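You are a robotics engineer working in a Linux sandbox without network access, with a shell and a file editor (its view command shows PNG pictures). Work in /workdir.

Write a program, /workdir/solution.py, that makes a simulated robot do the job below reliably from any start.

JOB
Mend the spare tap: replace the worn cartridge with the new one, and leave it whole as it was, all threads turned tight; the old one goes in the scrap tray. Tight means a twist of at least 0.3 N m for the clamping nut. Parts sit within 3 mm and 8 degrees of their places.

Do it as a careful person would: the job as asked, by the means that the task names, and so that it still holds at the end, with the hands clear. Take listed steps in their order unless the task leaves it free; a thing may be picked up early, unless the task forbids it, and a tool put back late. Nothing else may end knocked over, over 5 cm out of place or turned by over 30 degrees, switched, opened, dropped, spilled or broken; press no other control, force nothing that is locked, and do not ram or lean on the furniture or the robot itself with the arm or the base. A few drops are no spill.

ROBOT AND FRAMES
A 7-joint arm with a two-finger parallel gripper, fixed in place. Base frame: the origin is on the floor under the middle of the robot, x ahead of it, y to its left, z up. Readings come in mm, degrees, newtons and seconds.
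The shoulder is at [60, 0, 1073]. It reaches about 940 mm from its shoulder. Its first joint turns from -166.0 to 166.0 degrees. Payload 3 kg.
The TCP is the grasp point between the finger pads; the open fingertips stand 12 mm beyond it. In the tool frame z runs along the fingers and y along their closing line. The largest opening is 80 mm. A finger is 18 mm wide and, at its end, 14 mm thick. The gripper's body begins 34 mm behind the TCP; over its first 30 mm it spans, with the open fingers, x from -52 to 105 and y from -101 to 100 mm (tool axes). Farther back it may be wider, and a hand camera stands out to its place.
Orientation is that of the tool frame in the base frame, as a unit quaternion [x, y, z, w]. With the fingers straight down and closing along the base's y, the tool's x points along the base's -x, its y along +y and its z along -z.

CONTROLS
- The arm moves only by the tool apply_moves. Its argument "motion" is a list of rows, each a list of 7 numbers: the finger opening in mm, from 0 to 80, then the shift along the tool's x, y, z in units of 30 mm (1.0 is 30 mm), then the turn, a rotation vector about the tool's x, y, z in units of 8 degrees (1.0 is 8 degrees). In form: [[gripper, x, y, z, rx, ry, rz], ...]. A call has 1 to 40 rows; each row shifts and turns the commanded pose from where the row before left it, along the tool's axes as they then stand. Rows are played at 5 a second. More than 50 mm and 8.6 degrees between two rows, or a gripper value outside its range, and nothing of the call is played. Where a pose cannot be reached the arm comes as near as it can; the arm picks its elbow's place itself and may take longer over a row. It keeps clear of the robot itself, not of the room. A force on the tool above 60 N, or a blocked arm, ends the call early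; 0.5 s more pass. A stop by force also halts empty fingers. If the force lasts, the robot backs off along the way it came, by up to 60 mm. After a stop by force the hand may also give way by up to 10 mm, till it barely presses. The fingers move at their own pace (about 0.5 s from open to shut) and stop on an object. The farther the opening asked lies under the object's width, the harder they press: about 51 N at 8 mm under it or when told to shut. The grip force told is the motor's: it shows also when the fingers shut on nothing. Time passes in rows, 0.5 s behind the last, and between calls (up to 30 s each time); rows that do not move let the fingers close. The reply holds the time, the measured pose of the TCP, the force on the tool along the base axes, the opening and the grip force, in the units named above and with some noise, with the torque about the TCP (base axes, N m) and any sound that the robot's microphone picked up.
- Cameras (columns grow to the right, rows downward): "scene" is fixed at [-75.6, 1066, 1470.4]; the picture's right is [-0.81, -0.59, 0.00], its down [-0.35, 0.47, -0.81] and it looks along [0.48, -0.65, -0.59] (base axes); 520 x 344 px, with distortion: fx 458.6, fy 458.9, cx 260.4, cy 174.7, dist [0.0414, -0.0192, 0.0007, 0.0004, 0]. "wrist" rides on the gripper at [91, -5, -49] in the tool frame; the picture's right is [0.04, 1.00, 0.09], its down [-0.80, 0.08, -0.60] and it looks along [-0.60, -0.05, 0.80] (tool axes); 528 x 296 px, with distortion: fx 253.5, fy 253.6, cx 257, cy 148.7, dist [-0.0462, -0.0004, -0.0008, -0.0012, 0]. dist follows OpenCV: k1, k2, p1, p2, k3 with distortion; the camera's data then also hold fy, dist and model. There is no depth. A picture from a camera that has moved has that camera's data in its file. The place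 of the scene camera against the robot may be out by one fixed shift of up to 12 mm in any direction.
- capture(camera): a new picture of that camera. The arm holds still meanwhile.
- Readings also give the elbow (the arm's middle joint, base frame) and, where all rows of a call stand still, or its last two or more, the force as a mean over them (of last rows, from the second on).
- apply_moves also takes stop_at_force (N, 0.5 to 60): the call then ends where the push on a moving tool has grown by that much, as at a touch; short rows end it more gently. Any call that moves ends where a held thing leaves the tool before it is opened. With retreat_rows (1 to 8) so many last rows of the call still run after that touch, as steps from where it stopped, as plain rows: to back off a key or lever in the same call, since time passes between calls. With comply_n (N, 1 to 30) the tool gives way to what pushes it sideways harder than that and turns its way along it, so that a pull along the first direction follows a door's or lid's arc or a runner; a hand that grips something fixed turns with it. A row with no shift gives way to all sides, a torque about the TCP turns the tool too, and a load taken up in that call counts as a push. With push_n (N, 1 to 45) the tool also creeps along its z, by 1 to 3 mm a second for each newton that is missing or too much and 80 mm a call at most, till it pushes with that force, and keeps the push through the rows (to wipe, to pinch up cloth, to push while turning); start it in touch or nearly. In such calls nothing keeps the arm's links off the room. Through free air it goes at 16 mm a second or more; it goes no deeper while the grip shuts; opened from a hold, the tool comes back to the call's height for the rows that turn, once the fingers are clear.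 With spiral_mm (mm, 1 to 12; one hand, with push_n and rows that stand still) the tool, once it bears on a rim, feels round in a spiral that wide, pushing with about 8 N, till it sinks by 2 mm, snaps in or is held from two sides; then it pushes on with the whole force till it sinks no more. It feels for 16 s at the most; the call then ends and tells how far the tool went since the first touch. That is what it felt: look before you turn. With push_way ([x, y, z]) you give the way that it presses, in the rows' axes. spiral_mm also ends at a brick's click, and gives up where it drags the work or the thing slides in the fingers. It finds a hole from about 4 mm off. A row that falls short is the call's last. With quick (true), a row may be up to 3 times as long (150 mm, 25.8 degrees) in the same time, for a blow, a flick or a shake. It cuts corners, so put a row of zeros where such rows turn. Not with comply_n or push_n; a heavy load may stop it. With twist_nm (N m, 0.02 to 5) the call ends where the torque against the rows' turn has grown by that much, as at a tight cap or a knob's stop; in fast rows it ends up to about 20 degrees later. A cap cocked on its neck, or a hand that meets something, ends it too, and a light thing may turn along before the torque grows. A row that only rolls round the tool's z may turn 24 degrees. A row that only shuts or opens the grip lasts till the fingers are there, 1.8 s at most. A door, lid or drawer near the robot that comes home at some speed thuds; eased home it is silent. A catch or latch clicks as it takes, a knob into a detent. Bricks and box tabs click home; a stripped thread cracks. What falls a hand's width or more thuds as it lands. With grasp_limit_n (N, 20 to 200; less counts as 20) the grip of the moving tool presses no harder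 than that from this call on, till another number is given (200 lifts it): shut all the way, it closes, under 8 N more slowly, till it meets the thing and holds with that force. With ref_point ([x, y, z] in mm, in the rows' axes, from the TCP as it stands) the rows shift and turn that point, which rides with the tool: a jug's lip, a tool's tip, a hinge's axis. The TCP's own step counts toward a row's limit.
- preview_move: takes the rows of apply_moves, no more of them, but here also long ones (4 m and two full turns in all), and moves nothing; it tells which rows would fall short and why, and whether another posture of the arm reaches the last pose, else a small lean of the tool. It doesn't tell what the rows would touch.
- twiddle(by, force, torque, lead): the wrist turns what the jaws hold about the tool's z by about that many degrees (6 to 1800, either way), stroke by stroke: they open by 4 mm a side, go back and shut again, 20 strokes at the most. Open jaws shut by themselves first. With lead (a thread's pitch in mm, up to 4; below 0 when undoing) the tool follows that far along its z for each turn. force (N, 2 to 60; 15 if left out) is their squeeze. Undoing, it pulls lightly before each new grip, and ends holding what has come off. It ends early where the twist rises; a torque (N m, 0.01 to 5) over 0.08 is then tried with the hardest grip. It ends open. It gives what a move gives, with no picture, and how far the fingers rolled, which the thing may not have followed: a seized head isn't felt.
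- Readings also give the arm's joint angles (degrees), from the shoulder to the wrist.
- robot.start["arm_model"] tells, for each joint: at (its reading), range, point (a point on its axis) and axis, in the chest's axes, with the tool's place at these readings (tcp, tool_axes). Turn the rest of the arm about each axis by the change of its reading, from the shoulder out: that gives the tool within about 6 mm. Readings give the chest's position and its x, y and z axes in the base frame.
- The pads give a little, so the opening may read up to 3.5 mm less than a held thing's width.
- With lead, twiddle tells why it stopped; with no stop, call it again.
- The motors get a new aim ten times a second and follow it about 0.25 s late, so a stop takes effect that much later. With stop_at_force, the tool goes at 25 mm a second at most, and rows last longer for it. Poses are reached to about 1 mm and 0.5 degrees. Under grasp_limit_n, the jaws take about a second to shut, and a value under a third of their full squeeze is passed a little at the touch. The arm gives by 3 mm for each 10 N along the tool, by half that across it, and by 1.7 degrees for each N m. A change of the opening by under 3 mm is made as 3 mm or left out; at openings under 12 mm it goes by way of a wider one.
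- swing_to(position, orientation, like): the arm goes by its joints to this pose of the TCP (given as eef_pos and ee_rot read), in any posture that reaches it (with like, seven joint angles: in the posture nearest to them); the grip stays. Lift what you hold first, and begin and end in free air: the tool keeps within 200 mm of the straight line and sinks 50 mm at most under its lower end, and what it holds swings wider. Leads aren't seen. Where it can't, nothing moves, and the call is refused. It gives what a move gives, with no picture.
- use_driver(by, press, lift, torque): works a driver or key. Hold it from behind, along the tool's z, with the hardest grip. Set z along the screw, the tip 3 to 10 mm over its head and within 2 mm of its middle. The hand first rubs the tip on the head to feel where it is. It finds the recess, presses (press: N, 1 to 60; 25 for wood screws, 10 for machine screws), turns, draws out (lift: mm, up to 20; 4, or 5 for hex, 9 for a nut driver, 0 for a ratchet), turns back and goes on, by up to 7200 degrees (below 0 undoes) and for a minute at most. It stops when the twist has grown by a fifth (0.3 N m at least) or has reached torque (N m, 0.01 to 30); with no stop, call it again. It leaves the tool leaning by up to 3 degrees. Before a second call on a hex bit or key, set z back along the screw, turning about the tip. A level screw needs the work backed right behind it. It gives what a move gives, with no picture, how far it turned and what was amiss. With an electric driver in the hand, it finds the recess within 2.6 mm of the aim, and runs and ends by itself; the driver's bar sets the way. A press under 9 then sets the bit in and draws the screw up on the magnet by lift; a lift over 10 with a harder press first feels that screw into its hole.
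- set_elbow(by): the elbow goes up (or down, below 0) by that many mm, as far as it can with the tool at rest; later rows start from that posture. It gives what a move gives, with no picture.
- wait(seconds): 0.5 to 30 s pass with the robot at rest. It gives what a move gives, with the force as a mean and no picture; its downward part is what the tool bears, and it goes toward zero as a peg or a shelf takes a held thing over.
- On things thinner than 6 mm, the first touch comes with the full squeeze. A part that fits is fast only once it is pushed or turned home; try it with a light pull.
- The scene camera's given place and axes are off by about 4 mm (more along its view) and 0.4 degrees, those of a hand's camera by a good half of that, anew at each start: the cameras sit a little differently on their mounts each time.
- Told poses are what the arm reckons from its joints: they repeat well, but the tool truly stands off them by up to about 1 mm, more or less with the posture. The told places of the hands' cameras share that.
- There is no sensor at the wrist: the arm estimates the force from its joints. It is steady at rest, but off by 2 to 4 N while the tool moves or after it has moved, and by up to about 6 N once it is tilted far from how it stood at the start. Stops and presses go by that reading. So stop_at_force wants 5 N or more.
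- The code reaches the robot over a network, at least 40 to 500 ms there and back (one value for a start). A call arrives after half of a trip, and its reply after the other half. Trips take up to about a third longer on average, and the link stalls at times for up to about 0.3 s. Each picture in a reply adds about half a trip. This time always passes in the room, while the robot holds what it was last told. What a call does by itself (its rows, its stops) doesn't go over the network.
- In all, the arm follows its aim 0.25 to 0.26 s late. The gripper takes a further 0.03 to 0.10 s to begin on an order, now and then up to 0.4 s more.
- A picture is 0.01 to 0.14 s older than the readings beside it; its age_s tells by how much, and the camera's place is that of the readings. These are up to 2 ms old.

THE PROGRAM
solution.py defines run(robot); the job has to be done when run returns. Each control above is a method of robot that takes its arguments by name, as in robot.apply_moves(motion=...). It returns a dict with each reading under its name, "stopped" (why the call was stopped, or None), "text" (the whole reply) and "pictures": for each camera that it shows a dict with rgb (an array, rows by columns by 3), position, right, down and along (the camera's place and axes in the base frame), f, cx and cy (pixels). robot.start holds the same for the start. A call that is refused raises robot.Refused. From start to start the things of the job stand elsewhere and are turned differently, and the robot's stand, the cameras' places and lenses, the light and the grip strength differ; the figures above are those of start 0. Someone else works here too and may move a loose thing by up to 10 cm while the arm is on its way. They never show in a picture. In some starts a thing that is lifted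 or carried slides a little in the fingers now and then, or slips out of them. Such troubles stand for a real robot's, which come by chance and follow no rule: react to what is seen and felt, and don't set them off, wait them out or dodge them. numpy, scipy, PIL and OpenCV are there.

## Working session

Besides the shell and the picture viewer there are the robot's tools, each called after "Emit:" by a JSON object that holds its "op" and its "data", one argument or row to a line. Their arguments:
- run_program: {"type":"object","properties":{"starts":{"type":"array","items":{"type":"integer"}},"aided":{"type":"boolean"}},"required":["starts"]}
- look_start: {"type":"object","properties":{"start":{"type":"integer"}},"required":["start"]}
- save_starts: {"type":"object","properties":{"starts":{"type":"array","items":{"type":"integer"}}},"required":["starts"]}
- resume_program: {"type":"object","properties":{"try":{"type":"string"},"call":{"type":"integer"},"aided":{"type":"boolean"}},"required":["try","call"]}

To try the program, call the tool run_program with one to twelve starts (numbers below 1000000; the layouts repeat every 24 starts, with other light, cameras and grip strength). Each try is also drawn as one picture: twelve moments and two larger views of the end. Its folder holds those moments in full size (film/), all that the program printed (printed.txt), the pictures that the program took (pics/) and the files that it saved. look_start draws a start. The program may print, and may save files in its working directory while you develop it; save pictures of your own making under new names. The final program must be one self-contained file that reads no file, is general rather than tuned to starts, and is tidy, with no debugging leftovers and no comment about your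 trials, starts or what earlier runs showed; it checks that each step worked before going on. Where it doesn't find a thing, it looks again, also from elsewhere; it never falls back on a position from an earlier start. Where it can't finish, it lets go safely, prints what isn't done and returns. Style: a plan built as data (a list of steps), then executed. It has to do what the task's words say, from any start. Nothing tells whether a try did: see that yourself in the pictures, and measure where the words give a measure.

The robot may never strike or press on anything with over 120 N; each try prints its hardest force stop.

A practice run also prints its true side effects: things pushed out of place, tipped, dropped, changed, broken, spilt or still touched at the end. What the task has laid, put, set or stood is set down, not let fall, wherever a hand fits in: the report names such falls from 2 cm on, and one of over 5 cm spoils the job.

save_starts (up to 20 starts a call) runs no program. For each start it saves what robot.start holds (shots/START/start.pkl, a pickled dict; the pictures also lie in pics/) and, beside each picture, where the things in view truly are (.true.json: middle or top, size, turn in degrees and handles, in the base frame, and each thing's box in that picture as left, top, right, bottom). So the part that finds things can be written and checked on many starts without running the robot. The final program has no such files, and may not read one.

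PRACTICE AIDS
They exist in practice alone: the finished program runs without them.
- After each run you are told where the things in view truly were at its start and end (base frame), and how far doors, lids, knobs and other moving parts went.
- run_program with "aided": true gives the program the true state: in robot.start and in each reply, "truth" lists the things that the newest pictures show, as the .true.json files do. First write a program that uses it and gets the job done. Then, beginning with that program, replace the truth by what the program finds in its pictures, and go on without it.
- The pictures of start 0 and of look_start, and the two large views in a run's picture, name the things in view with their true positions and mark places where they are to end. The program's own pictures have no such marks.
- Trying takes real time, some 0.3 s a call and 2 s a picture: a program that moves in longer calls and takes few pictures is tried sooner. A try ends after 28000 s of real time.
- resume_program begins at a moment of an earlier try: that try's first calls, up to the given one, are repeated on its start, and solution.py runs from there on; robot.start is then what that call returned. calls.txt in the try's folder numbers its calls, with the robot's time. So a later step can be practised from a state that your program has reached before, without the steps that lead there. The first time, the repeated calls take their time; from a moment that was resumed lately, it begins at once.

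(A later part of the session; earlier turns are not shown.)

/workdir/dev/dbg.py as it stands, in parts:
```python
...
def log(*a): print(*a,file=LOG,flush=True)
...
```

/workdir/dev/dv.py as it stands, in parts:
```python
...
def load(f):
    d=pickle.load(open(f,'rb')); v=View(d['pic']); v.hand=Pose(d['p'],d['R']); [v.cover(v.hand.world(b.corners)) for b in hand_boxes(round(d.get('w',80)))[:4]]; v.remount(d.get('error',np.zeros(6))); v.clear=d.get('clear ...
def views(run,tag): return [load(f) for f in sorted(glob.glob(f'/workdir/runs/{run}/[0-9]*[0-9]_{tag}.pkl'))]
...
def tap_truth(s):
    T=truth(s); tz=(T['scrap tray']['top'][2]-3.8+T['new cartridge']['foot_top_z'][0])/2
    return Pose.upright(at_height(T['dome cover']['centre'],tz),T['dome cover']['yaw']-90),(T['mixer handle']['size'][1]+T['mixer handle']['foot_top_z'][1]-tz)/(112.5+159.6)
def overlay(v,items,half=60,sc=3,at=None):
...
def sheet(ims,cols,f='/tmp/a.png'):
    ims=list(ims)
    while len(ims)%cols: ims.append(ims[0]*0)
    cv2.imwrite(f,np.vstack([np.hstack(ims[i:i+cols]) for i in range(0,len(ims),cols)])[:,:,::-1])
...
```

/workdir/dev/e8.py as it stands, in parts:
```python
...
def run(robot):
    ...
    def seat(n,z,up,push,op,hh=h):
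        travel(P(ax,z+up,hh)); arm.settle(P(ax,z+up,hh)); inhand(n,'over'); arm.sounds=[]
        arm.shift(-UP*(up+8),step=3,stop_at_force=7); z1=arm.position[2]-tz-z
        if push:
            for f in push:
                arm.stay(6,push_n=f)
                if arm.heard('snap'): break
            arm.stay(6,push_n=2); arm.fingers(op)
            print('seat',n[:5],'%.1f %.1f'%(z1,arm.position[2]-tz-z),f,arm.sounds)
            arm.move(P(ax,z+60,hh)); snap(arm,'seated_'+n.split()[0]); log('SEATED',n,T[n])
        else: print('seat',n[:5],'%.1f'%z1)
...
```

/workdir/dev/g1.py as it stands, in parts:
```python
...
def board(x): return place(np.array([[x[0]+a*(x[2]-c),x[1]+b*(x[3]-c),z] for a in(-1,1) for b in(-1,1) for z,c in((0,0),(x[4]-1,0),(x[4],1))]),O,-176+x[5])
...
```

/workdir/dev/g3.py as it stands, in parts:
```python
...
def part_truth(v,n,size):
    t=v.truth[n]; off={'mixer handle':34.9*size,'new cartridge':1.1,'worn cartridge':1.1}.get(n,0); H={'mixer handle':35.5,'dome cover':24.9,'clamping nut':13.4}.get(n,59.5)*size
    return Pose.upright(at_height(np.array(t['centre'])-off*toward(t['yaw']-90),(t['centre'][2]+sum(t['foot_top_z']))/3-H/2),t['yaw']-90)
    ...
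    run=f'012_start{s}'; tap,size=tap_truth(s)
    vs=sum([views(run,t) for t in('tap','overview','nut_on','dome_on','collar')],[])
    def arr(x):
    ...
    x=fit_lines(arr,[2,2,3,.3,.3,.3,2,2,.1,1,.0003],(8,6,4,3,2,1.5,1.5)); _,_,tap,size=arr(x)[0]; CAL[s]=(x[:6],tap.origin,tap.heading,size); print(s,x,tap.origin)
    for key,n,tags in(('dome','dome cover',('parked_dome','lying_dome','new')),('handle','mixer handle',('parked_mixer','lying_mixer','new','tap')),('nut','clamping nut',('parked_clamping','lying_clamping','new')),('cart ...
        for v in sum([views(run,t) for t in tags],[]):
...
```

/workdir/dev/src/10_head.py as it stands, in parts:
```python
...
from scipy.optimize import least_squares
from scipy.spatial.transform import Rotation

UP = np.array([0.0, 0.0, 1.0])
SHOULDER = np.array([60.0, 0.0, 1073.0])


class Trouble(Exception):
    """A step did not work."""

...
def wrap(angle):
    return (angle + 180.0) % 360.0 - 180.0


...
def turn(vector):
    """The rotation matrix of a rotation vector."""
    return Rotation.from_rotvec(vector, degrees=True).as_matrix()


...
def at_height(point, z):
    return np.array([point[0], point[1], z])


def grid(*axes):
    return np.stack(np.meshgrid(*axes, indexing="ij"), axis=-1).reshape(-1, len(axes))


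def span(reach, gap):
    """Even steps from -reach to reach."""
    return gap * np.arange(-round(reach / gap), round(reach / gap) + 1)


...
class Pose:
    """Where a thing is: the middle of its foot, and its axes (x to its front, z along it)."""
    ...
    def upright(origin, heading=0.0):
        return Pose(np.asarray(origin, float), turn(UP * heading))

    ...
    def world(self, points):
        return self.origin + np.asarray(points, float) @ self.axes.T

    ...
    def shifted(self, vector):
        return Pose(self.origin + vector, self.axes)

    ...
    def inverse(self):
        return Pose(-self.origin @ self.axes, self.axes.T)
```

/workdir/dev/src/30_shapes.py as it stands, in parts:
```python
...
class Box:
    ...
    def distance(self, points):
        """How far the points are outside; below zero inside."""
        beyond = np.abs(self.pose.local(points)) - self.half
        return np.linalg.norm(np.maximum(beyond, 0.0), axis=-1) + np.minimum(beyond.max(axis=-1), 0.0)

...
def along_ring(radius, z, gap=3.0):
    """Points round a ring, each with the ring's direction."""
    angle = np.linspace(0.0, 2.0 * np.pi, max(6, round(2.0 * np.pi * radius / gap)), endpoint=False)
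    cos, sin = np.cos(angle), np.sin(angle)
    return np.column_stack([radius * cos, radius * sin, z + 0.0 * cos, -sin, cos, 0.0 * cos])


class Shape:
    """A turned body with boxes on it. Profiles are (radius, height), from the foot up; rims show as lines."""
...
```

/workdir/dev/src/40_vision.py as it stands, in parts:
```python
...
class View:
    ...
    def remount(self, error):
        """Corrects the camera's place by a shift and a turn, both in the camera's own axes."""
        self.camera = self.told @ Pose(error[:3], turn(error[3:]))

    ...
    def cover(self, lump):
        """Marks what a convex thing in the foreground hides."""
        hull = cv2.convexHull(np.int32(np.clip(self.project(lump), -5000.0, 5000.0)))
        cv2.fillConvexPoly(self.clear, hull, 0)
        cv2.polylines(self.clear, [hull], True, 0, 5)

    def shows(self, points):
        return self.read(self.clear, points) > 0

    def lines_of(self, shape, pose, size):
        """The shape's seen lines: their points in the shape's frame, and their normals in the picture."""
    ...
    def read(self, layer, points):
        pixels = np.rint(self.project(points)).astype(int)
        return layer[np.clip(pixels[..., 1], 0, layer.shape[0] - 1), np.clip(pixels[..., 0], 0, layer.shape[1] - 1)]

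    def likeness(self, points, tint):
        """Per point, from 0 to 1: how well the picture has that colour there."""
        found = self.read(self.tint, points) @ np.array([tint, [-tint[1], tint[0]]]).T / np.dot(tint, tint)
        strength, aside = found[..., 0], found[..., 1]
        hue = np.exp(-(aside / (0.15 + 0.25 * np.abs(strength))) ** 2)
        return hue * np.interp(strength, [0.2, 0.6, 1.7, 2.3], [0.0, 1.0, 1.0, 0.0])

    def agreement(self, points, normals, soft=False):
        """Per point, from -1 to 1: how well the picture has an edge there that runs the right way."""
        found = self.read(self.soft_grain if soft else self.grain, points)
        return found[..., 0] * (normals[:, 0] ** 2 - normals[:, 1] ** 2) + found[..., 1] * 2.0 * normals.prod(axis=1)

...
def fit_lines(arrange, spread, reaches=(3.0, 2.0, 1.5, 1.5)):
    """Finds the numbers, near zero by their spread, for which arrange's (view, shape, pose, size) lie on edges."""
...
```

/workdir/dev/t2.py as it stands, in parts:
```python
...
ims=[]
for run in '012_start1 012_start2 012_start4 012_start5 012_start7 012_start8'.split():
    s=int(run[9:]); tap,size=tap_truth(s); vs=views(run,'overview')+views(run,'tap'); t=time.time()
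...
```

View /tmp/a.png

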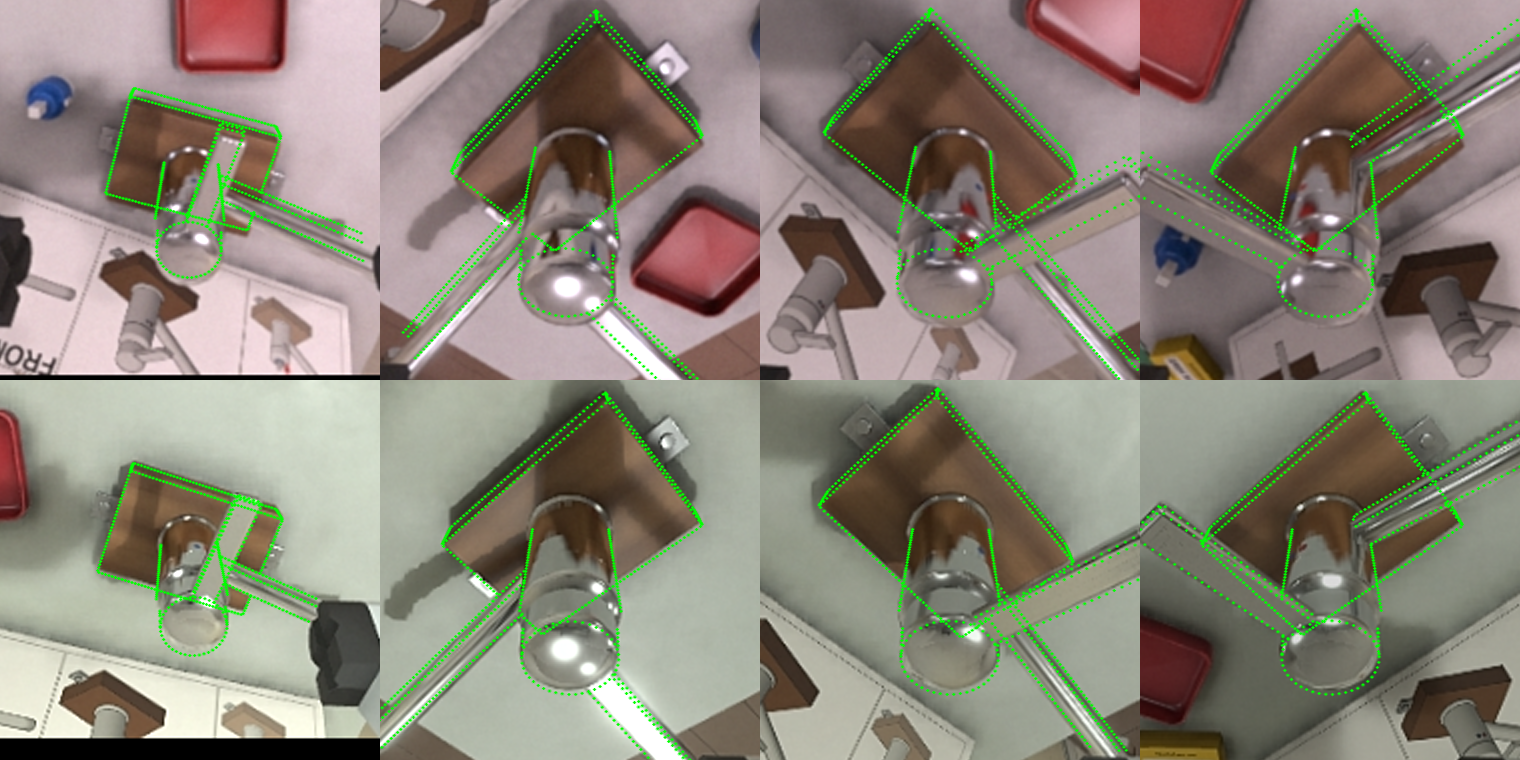

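```bash
cd /workdir/dev && cat > src/35_things.py <<'E'


# ---------------------------------------------------------------- the things of the job, at nominal size

@dataclass(frozen=True, eq=False)
class Kind:
    """What a thing looks like, how it is held and where it sits on the tap."""
    name: str
    shape: Shape
    patch: tuple            # a ring (radius, height) on which its colour shows
    tint: tuple = None      # log(red / green) and log(blue / green) against white; None for chrome
    period: float = 360.0   # the turn after which it looks the same; 0 if it is round
    rests: tuple = ()       # its other ways of lying, as the directions in its frame that point up
    grips: tuple = ()       # (height, width) of the places to hold it; it is fitted by the first
    top: tuple = None       # (opening, height): how and where the fingertips bear on it from above
    entry: float = 0.0      # how far over its seat it comes free of the tap

    def middle(self, pose, size):
        return pose.world(UP * self.patch[1] * size)


BOARD_BOX = Box((0.0, 0.0, 12.8), (47.85, 67.1, 12.8))
SPOUT_BOX = Box((0.0, -100.0, 76.0), (84.0, 7.0, 7.0), 18.0, -90.0)
LEVER_BOX = Box((54.0, 0.0, 24.0), (37.0, 6.8, 2.05), 12.6)
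RIB_BOX = Box((17.2, 0.0, 22.0), (1.0, 2.2, 4.7))
BROWN = (0.23, -0.25)
TRAY_FLOOR = 4.0
PITCH = 1.5

BODY = Shape([(24.0, 25.6), (24.0, 97.0), (18.0, 97.0), (18.0, 108.5)], boxes=[BOARD_BOX, SPOUT_BOX])
BOARD = Shape(boxes=[BOARD_BOX])
TAP = Kind(
    "tap", Shape([(24.0, 25.6), (24.0, 116.0), (21.3, 124.0), (20.3, 144.0)], rims=[(20.3, 144.0)],
                 boxes=[BOARD_BOX, SPOUT_BOX, replace(LEVER_BOX, middle=(54.0, 0.0, 148.0))]),
    (40.0, 24.0), BROWN)
TRAY = Kind(
    "scrap tray", Shape(boxes=[Box((0.0, 0.0, 20.0), (47.0, 47.0, 1.0))]), (38.0, 15.0), (0.8, -0.05), 90.0)
HANDLE = Kind(
    "handle", Shape([(21.2, 0.0), (21.5, 10.0), (20.3, 20.2), (16.0, 22.0), (8.0, 23.5)],
                    rims=[(21.2, 0.0), (20.3, 20.2)], boxes=[LEVER_BOX]),
    (12.0, 15.0), grips=((15.0, 42.6),), top=(0.0, 24.0), entry=14.5)
DOME = Kind(
    "dome", Shape([(24.0, 0.0), (24.15, 18.8), (20.0, 22.0), (13.5, 24.9)],
                  [(22.5, 0.0), (22.5, 17.5), (12.0, 23.4), (12.0, 24.9)], [(24.0, 0.0), (24.15, 18.8), (12.35, 24.5)]),
    (18.0, 15.0), period=0.0, grips=((14.0, 48.2),), top=(26.0, 24.9), entry=41.5)
NUT = Kind(
    "nut", Shape([(21.9, 0.0), (21.95, 12.0), (20.5, 13.4)], [(19.0, 0.0), (19.0, 11.0), (11.7, 11.0), (11.7, 13.4)],
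                 [(21.5, 0.0), (21.95, 12.0), (11.7, 12.75)]),
    (17.5, 10.0), (0.24, -0.9), 0.0, grips=((14.0, 43.9),), top=(29.0, 13.4), entry=38.0)
NEW = Kind(
    "new cartridge", Shape([(16.0, 0.0), (16.0, 31.1), (11.3, 31.1), (11.3, 41.2)],
                           rims=[(16.0, 6.5), (16.0, 31.1), (11.5, 41.2)],
                           boxes=[Box((0.0, 0.0, 50.7), (4.25, 4.25, 8.3)), RIB_BOX]),
    (8.0, 24.0), (-0.45, 0.52), grips=((46.0, 22.6),), top=(0.0, 59.5), entry=29.5)
WORN = replace(NEW, name="worn cartridge", tint=BROWN)
SEATS = {HANDLE: 124.0, DOME: 97.0, NUT: 100.5, WORN: 79.0}
E
cat > src/50_search.py <<'E'


# ---------------------------------------------------------------- finding things in pictures

def rate(views, kind, size, axes, origins, soft=False):
    """How well the thing, turned this way, fits the views at each of some places that lie close together."""
    edges, lines, colour, seen = 0.0, 20.0 * len(views), 0.0, 1.0
    for view in views:
        points, normals = view.lines_of(kind.shape, Pose(origins.mean(axis=0), axes), size)
        edges = edges + view.agreement(origins[:, None] + size * points @ axes.T, normals, soft).sum(axis=1)
        lines += len(points)
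        if kind.tint:
            patch = origins[:, None] + size * along_ring(*kind.patch, 6.0)[:, :3] @ axes.T
            shown = view.shows(patch)
            colour, seen = colour + (view.likeness(patch, kind.tint) * shown).sum(axis=1), seen + shown.sum(axis=1)
    return edges / lines - (np.maximum(0.5 - colour / seen, 0.0) if kind.tint else 0.0)


def match(views, kind, size, pose):
    return float(rate(views, kind, size, pose.axes, pose.origin[None])[0])


def best_near(views, kind, size, poses, offsets):
    """For each pose, the best one among its shifts by the offsets; the best first."""
    found = []
    for pose in poses:
        marks = rate(views, kind, size, pose.axes, pose.origin + offsets, soft=True)
        found.append((marks.max(), pose.shifted(offsets[marks.argmax()])))
    return [pose for _, pose in sorted(found, key=lambda pair: -pair[0])]


def refine(views, kind, size, pose, spread):
    """Lays the thing's lines on the edges by a shift and a turn about its middle, both within the spread."""
    middle = Pose.upright(kind.middle(pose, size))

    def moved(numbers):
        return middle @ Pose(numbers[:3], turn(numbers[3:])) @ middle.inverse() @ pose

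    return moved(fit_lines(lambda numbers: [(view, kind.shape, moved(numbers), size) for view in views], spread))


def with_key(views, pose, size):
    """The new cartridge's pose, turned about its axis to where the white rib shows on the blue."""
    def whiteness(turned, aside):
        points = turned.world(size * grid([17.5 - abs(aside) / 3.0], aside + span(1.0, 1.0), 22.0 + span(3.0, 1.0)))
        total = 0.0
        for view in views:
            eye = turned.local(view.camera.origin)
            weight = np.clip((eye[0] - 18.0) / np.linalg.norm(eye) - 0.1, 0.0, 0.2) * view.shows(points)
            total += np.mean(weight * (view.read(view.tint, points) @ [1.0, -1.0]))
        return total

    return max((pose @ Pose.upright(UP * 0.0, angle) for angle in range(0, 360, 2)),
               key=lambda turned: whiteness(turned, 0.0) - max(whiteness(turned, -6.0), whiteness(turned, 6.0)))


def mean_over(views, points, measure):
    """Per point, the mean of a measure over the views that show the point."""
    shown = np.array([view.shows(points) for view in views])
    return (np.array([measure(view) for view in views]) * shown).sum(axis=0) / (shown.sum(axis=0) + 0.1)


def blobs(views, kind, cells):
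    """The places in a level grid of cells where something of the thing's colour and width shows, the best first."""
    points = cells + UP * kind.patch[1]
    marks = mean_over(views, points, lambda view: view.likeness(points, kind.tint) if kind.tint
                      else np.minimum(view.read(view.roughness, points) / 0.1, 1.0))
    radius = (kind.patch[0] + 8.0) / CELL
    marks = gaussian_filter(marks, 0.6 * radius) - gaussian_filter(marks, 1.5 * radius)
    peaks = (marks == maximum_filter(marks, int(2.0 * radius))) & (marks > 0.04)
    return cells[peaks][np.argsort(-marks[peaks])]


def cells_round(pose, reach):
    steps = span(reach, CELL)
    return pose.world(grid(steps, steps, [0.0])).reshape(len(steps), len(steps), 3)


def likely_taps(views):
    """Rough poses of what looks like the tap, the most likely first."""
    spots = blobs(views, TAP, cells_round(Pose.upright(at_height(SHOULDER, USUAL_TABLE)), 950.0))
    for spot in [spot for spot in spots if 350.0 < np.linalg.norm((spot - SHOULDER)[:2]) < 850.0][:3]:
        poses = [Pose.upright(spot, heading) for heading in range(0, 360, 6)]
        pose = best_near(views, TAP, 1.0, poses, grid(span(33.0, 3.0), span(33.0, 3.0), [0.0]))[0]
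        if match(views, TAP, 1.0, pose) > 0.2:
            yield pose


def leaflet_behind(views, tap):
    """Points on the printed sheet that leans behind the tap: the plane on which all views show the same."""
    def sameness(plane):
        points = plane.world(grid(120.0 + span(96.0, 6.0), span(240.0, 6.0), [0.0])).reshape(33, -1, 3)
        shown = np.array([view.shows(points) for view in views])
        grey = np.log([view.read(view.grey, points) + 15.0 for view in views])
        detail = np.tanh(10.0 * (grey - gaussian_filter(grey, (0, 2, 2)))) * shown
        power = (detail ** 2).sum(axis=0)
        return (detail.sum(axis=0) ** 2 - power).sum() / ((shown.sum(axis=0) - 1) * power + 0.01).sum()

    best = max((tap @ Box((-back, 0.0, 0.0), (), 61.0, 180.0 + angle).pose
                for back, angle in grid(np.arange(60.0, 230.0, 5.0), span(25.0, 2.5))), key=sameness)
    return best.world(grid(np.arange(0.0, 310.0, 12.0), span(420.0, 12.0), [0.0] if sameness(best) > 0.35 else []))
E
cat > src/60_bench.py <<'E'


# ---------------------------------------------------------------- what stands where

class Bench:
    """The table with the tap, the loose things and what else is in the hand's way."""

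    def __init__(self, tap, size):
        self.tap, self.size = tap, size
        self.table = tap.origin[2]
        self.places = {kind: tap.shifted(UP * height * size) for kind, height in SEATS.items()}
        self.cells = cells_round(tap @ Pose.upright([80.0, 60.0, 0.0]), 400.0)
        self.margin = np.zeros(self.cells.shape[:2])
        self.clutter = np.zeros((0, 3))

    def chart(self, views):
        """Notes how much bare table there is round each cell, and what stands on the table."""
        pieces, _ = label(mean_over(views, self.cells, lambda view: view.bare(self.cells)) > 0.4)
        near = pieces[np.linalg.norm(self.cells - self.tap.world([110.0, 0.0, 0.0]), axis=2) < 120.0]
        self.margin = CELL * distance_transform_edt(pieces == 1 + np.bincount(near, minlength=2)[1:].argmax())
        points, standing = self.cells[::2, ::2].reshape(-1, 3), [leaflet_behind(views, self.tap)]
        for _ in range(8):
            points = points + UP * 11.0
            points = points[mean_over(views, points, lambda view: view.foreign(points, (TRAY.tint, NEW.tint))) > 0.92]
            standing.append(points)
        self.clutter = np.vstack(standing)

    def lumps(self, without=None):
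        """The convex pieces of the tap and of the things."""
        things = [(BODY, self.tap)] + [(kind.shape, pose) for kind, pose in self.places.items() if kind is not without]
        return [pose.world(self.size * lump) for shape, pose in things for lump in shape.lumps]

    def obstacles(self, without=None):
        return np.vstack([self.clutter] + self.lumps(without))

    def holds(self, kind, point, inset=0.0):
        """Whether the point is over the tray or over the tap's board."""
        box = kind.shape.boxes[0]
        pose = self.tap if kind is TAP else self.places.get(kind)
        return pose is not None and (np.abs(pose.local(point)[:2]) < np.array(box.half[:2]) - inset).all()

    def resting(self, kind, axes, point):
        """The pose of the thing, turned this way, that lies on what is under the point."""
        floor = self.table + (2.0 * BOARD_BOX.half[2] * self.size if self.holds(TAP, point)
                              else TRAY_FLOOR if kind is not TRAY and self.holds(TRAY, point) else 0.0)
        origin = point - axes[:, 2] * kind.patch[1] * self.size
        foot = 0.0 if kind is TRAY else self.size * (kind.shape.skin @ axes[2]).min()
        return Pose(at_height(origin, floor - foot), axes)

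    def room(self, hands, boxes, obstacles):
        """The least gap, up to 30, between a hand of these boxes at these poses and the obstacles."""
        gaps = [30.0]
        for hand in hands:
            local = hand.local(obstacles)
            local = local[(np.abs(local[:, 0]) < 145.0) & (np.abs(local[:, 1]) < 135.0) & (local[:, 2] < 130.0)]
            gaps += [box.distance(local).min(initial=30.0) for box in boxes]
            gaps.append(12.0 * (min(hand.world(box.corners)[:, 2].min() for box in boxes) - self.table))
        return min(gaps)

    def free_spots(self, kind):
        """Places on bare table, well away from its edge and from other things; the best first."""
        chosen = (self.margin >= 35.0) & (self.tap.local(self.cells)[..., 0] > 40.0)
        spots, margin = self.cells[::3, ::3][chosen[::3, ::3]], self.margin[::3, ::3][chosen[::3, ::3]]
        apart = KDTree(self.obstacles(kind)[:, :2]).query(spots[:, :2])[0]
        merit = (np.minimum(margin, 70.0) + np.minimum(apart, 65.0)
                 - 0.2 * np.linalg.norm(spots - self.tap.origin, axis=1))
        return [spots[index] for index in np.argsort(-merit) if apart[index] > 45.0]
E
python - <<'E'
s=open('src/10_head.py').read()
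s=s.replace("SHOULDER = np.array([60.0, 0.0, 1073.0])\n","""SHOULDER = np.array([60.0, 0.0, 1073.0])
USUAL_TABLE = 740.0     # only aims the first look; the table's height is then measured
FINGERTIP = 12.0        # beyond the TCP
CELL = 5.0              # of the maps of the table
""").replace("from scipy.spatial.transform","from scipy.spatial import KDTree\nfrom scipy.spatial.transform")
open('src/10_head.py','w').write(s)
s=open('src/40_vision.py').read()
s=s.replace('''    def agreement(''','''    def bare(self, points):
        """Whether the points look like bare table: grey and smooth."""
        return (np.linalg.norm(self.read(self.tint, points), axis=-1) < 0.085) & (self.read(self.roughness, points) < 0.09)

    def foreign(self, points, known):
        """Whether the points have a strong colour that is none of the known tints."""
        strong = np.linalg.norm(self.read(self.tint, points), axis=-1) > 0.5
        return strong & (sum(self.likeness(points, tint) for tint in known) < 0.1)

    def agreement(''')
open('src/40_vision.py','w').write(s)
E
cat > t4.py <<'E'
from dv import *
from g3 import part_truth
CAL=pickle.load(open('cal.pkl','rb'))
ims=[]
for run in '012_start1 012_start2 012_start4 012_start5 012_start7 012_start8'.split():
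    s=int(run[9:]); tap,size=tap_truth(s); vs=views(run,'overview')+views(run,'tap'); t=time.time()
    b=Bench(tap,size)
    for v in vs:
        for l in b.lumps(): v.cover(l)
    b.chart(vs)
    rgb=np.dstack([mean_over(vs,b.cells,lambda v:v.read(v.rgb,b.cells)[...,k]) for k in range(3)])
    m=np.dstack([np.clip(b.margin*2.5+60*(b.margin>0),0,255)]*3)
    o=tap@Pose.upright([80,60,0])
    for p in o.local(b.clutter):
        i,j=np.int32(p[:2]/5+80.5)
        if 0<=i<161 and 0<=j<161: m[i,j]=[255,min(255,p[2]*3),0]
    for p in b.free_spots(DOME)[:5]: i,j=np.int32(o.local(p)[:2]/5+80.5); m[i-1:i+1,j-1:j+1]=[0,0,255]
    ims.append(cv2.resize(np.uint8(np.vstack([rgb,m])),None,fx=1.6,fy=1.6,interpolation=0))
    if s in CAL:
        for k,n,tag in((NEW,'new cartridge','new'),(NUT,'clamping nut','lying_clamping'),(DOME,'dome cover','lying_dome'),(HANDLE,'mixer handle','lying_mixer')):
            vs=views(run,tag)
            if not vs: continue
            for v in vs: v.remount(CAL[s][0])
            T=part_truth(vs[-1],n,size); t=time.time()
            p=best_near(vs,k,size,[Pose.upright(at_height(T.origin+[11,-7,0],tap.origin[2]),h) for h in np.arange(0,k.period or 1,6)],grid(span(24,2),span(24,2),[0]))[0]
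            p=refine(vs,k,size,p,[3,3,.3,.01,.01,5]); h=p.heading
            if k is NEW: p=with_key(vs,p,size); h=p.heading; p=refine(vs,k,size,p,[3,3,.3,.01,.01,5])
            print(s,n,p.origin-T.origin,'%.1f %.1f'%(wrap(h-T.heading),wrap(p.heading-T.heading)),np.array([match([v],k,size,p) for v in vs]),'%.1fs'%(time.time()-t))
sheet(ims,6)
E
python t4.py
```

```text
2 new cartridge [ 0.54 -0.01 -0.84] -2.1 -1.5 [0.6  0.64 0.64] 1.3s
2 clamping nut [ 0.36 -1.   -0.24] 46.7 46.7 [0.8  0.79] 0.0s
2 dome cover [ 0.4  -0.68 -0.26] 149.0 149.0 [0.57 0.58] 0.0s
2 mixer handle [ 0.08 -0.45 -0.29] -0.8 -0.8 [0.6  0.56] 0.7s
4 new cartridge [ 0.5   0.15 -0.14] -1.3 -1.2 [0.62 0.7  0.69] 1.2s
4 clamping nut [-0.19  0.34 -0.15] -1.2 -1.2 [0.79 0.8 ] 0.0s
5 new cartridge [-0.43  0.19 -0.67] 2.1 0.7 [0.72 0.62 0.68] 1.5s
5 clamping nut [-0.71  0.24 -0.39] -161.9 -161.9 [0.78 0.79] 0.0s
5 dome cover [-1.03  0.17 -0.12] 177.0 177.0 [0.65 0.61] 0.0s
5 mixer handle [ 0.03  0.97 -0.12] 0.3 0.3 [0.67 0.57] 0.8s
7 new cartridge [-0.8  -0.25 -0.35] -0.3 -0.2 [0.58 0.66 0.7 ] 1.4s
7 clamping nut [-0.21 -0.88 -0.11] 147.7 147.7 [0.79 0.8 ] 0.0s
7 dome cover [-0.81 -0.93 -0.09] 172.0 172.0 [0.65 0.58] 0.0s
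```

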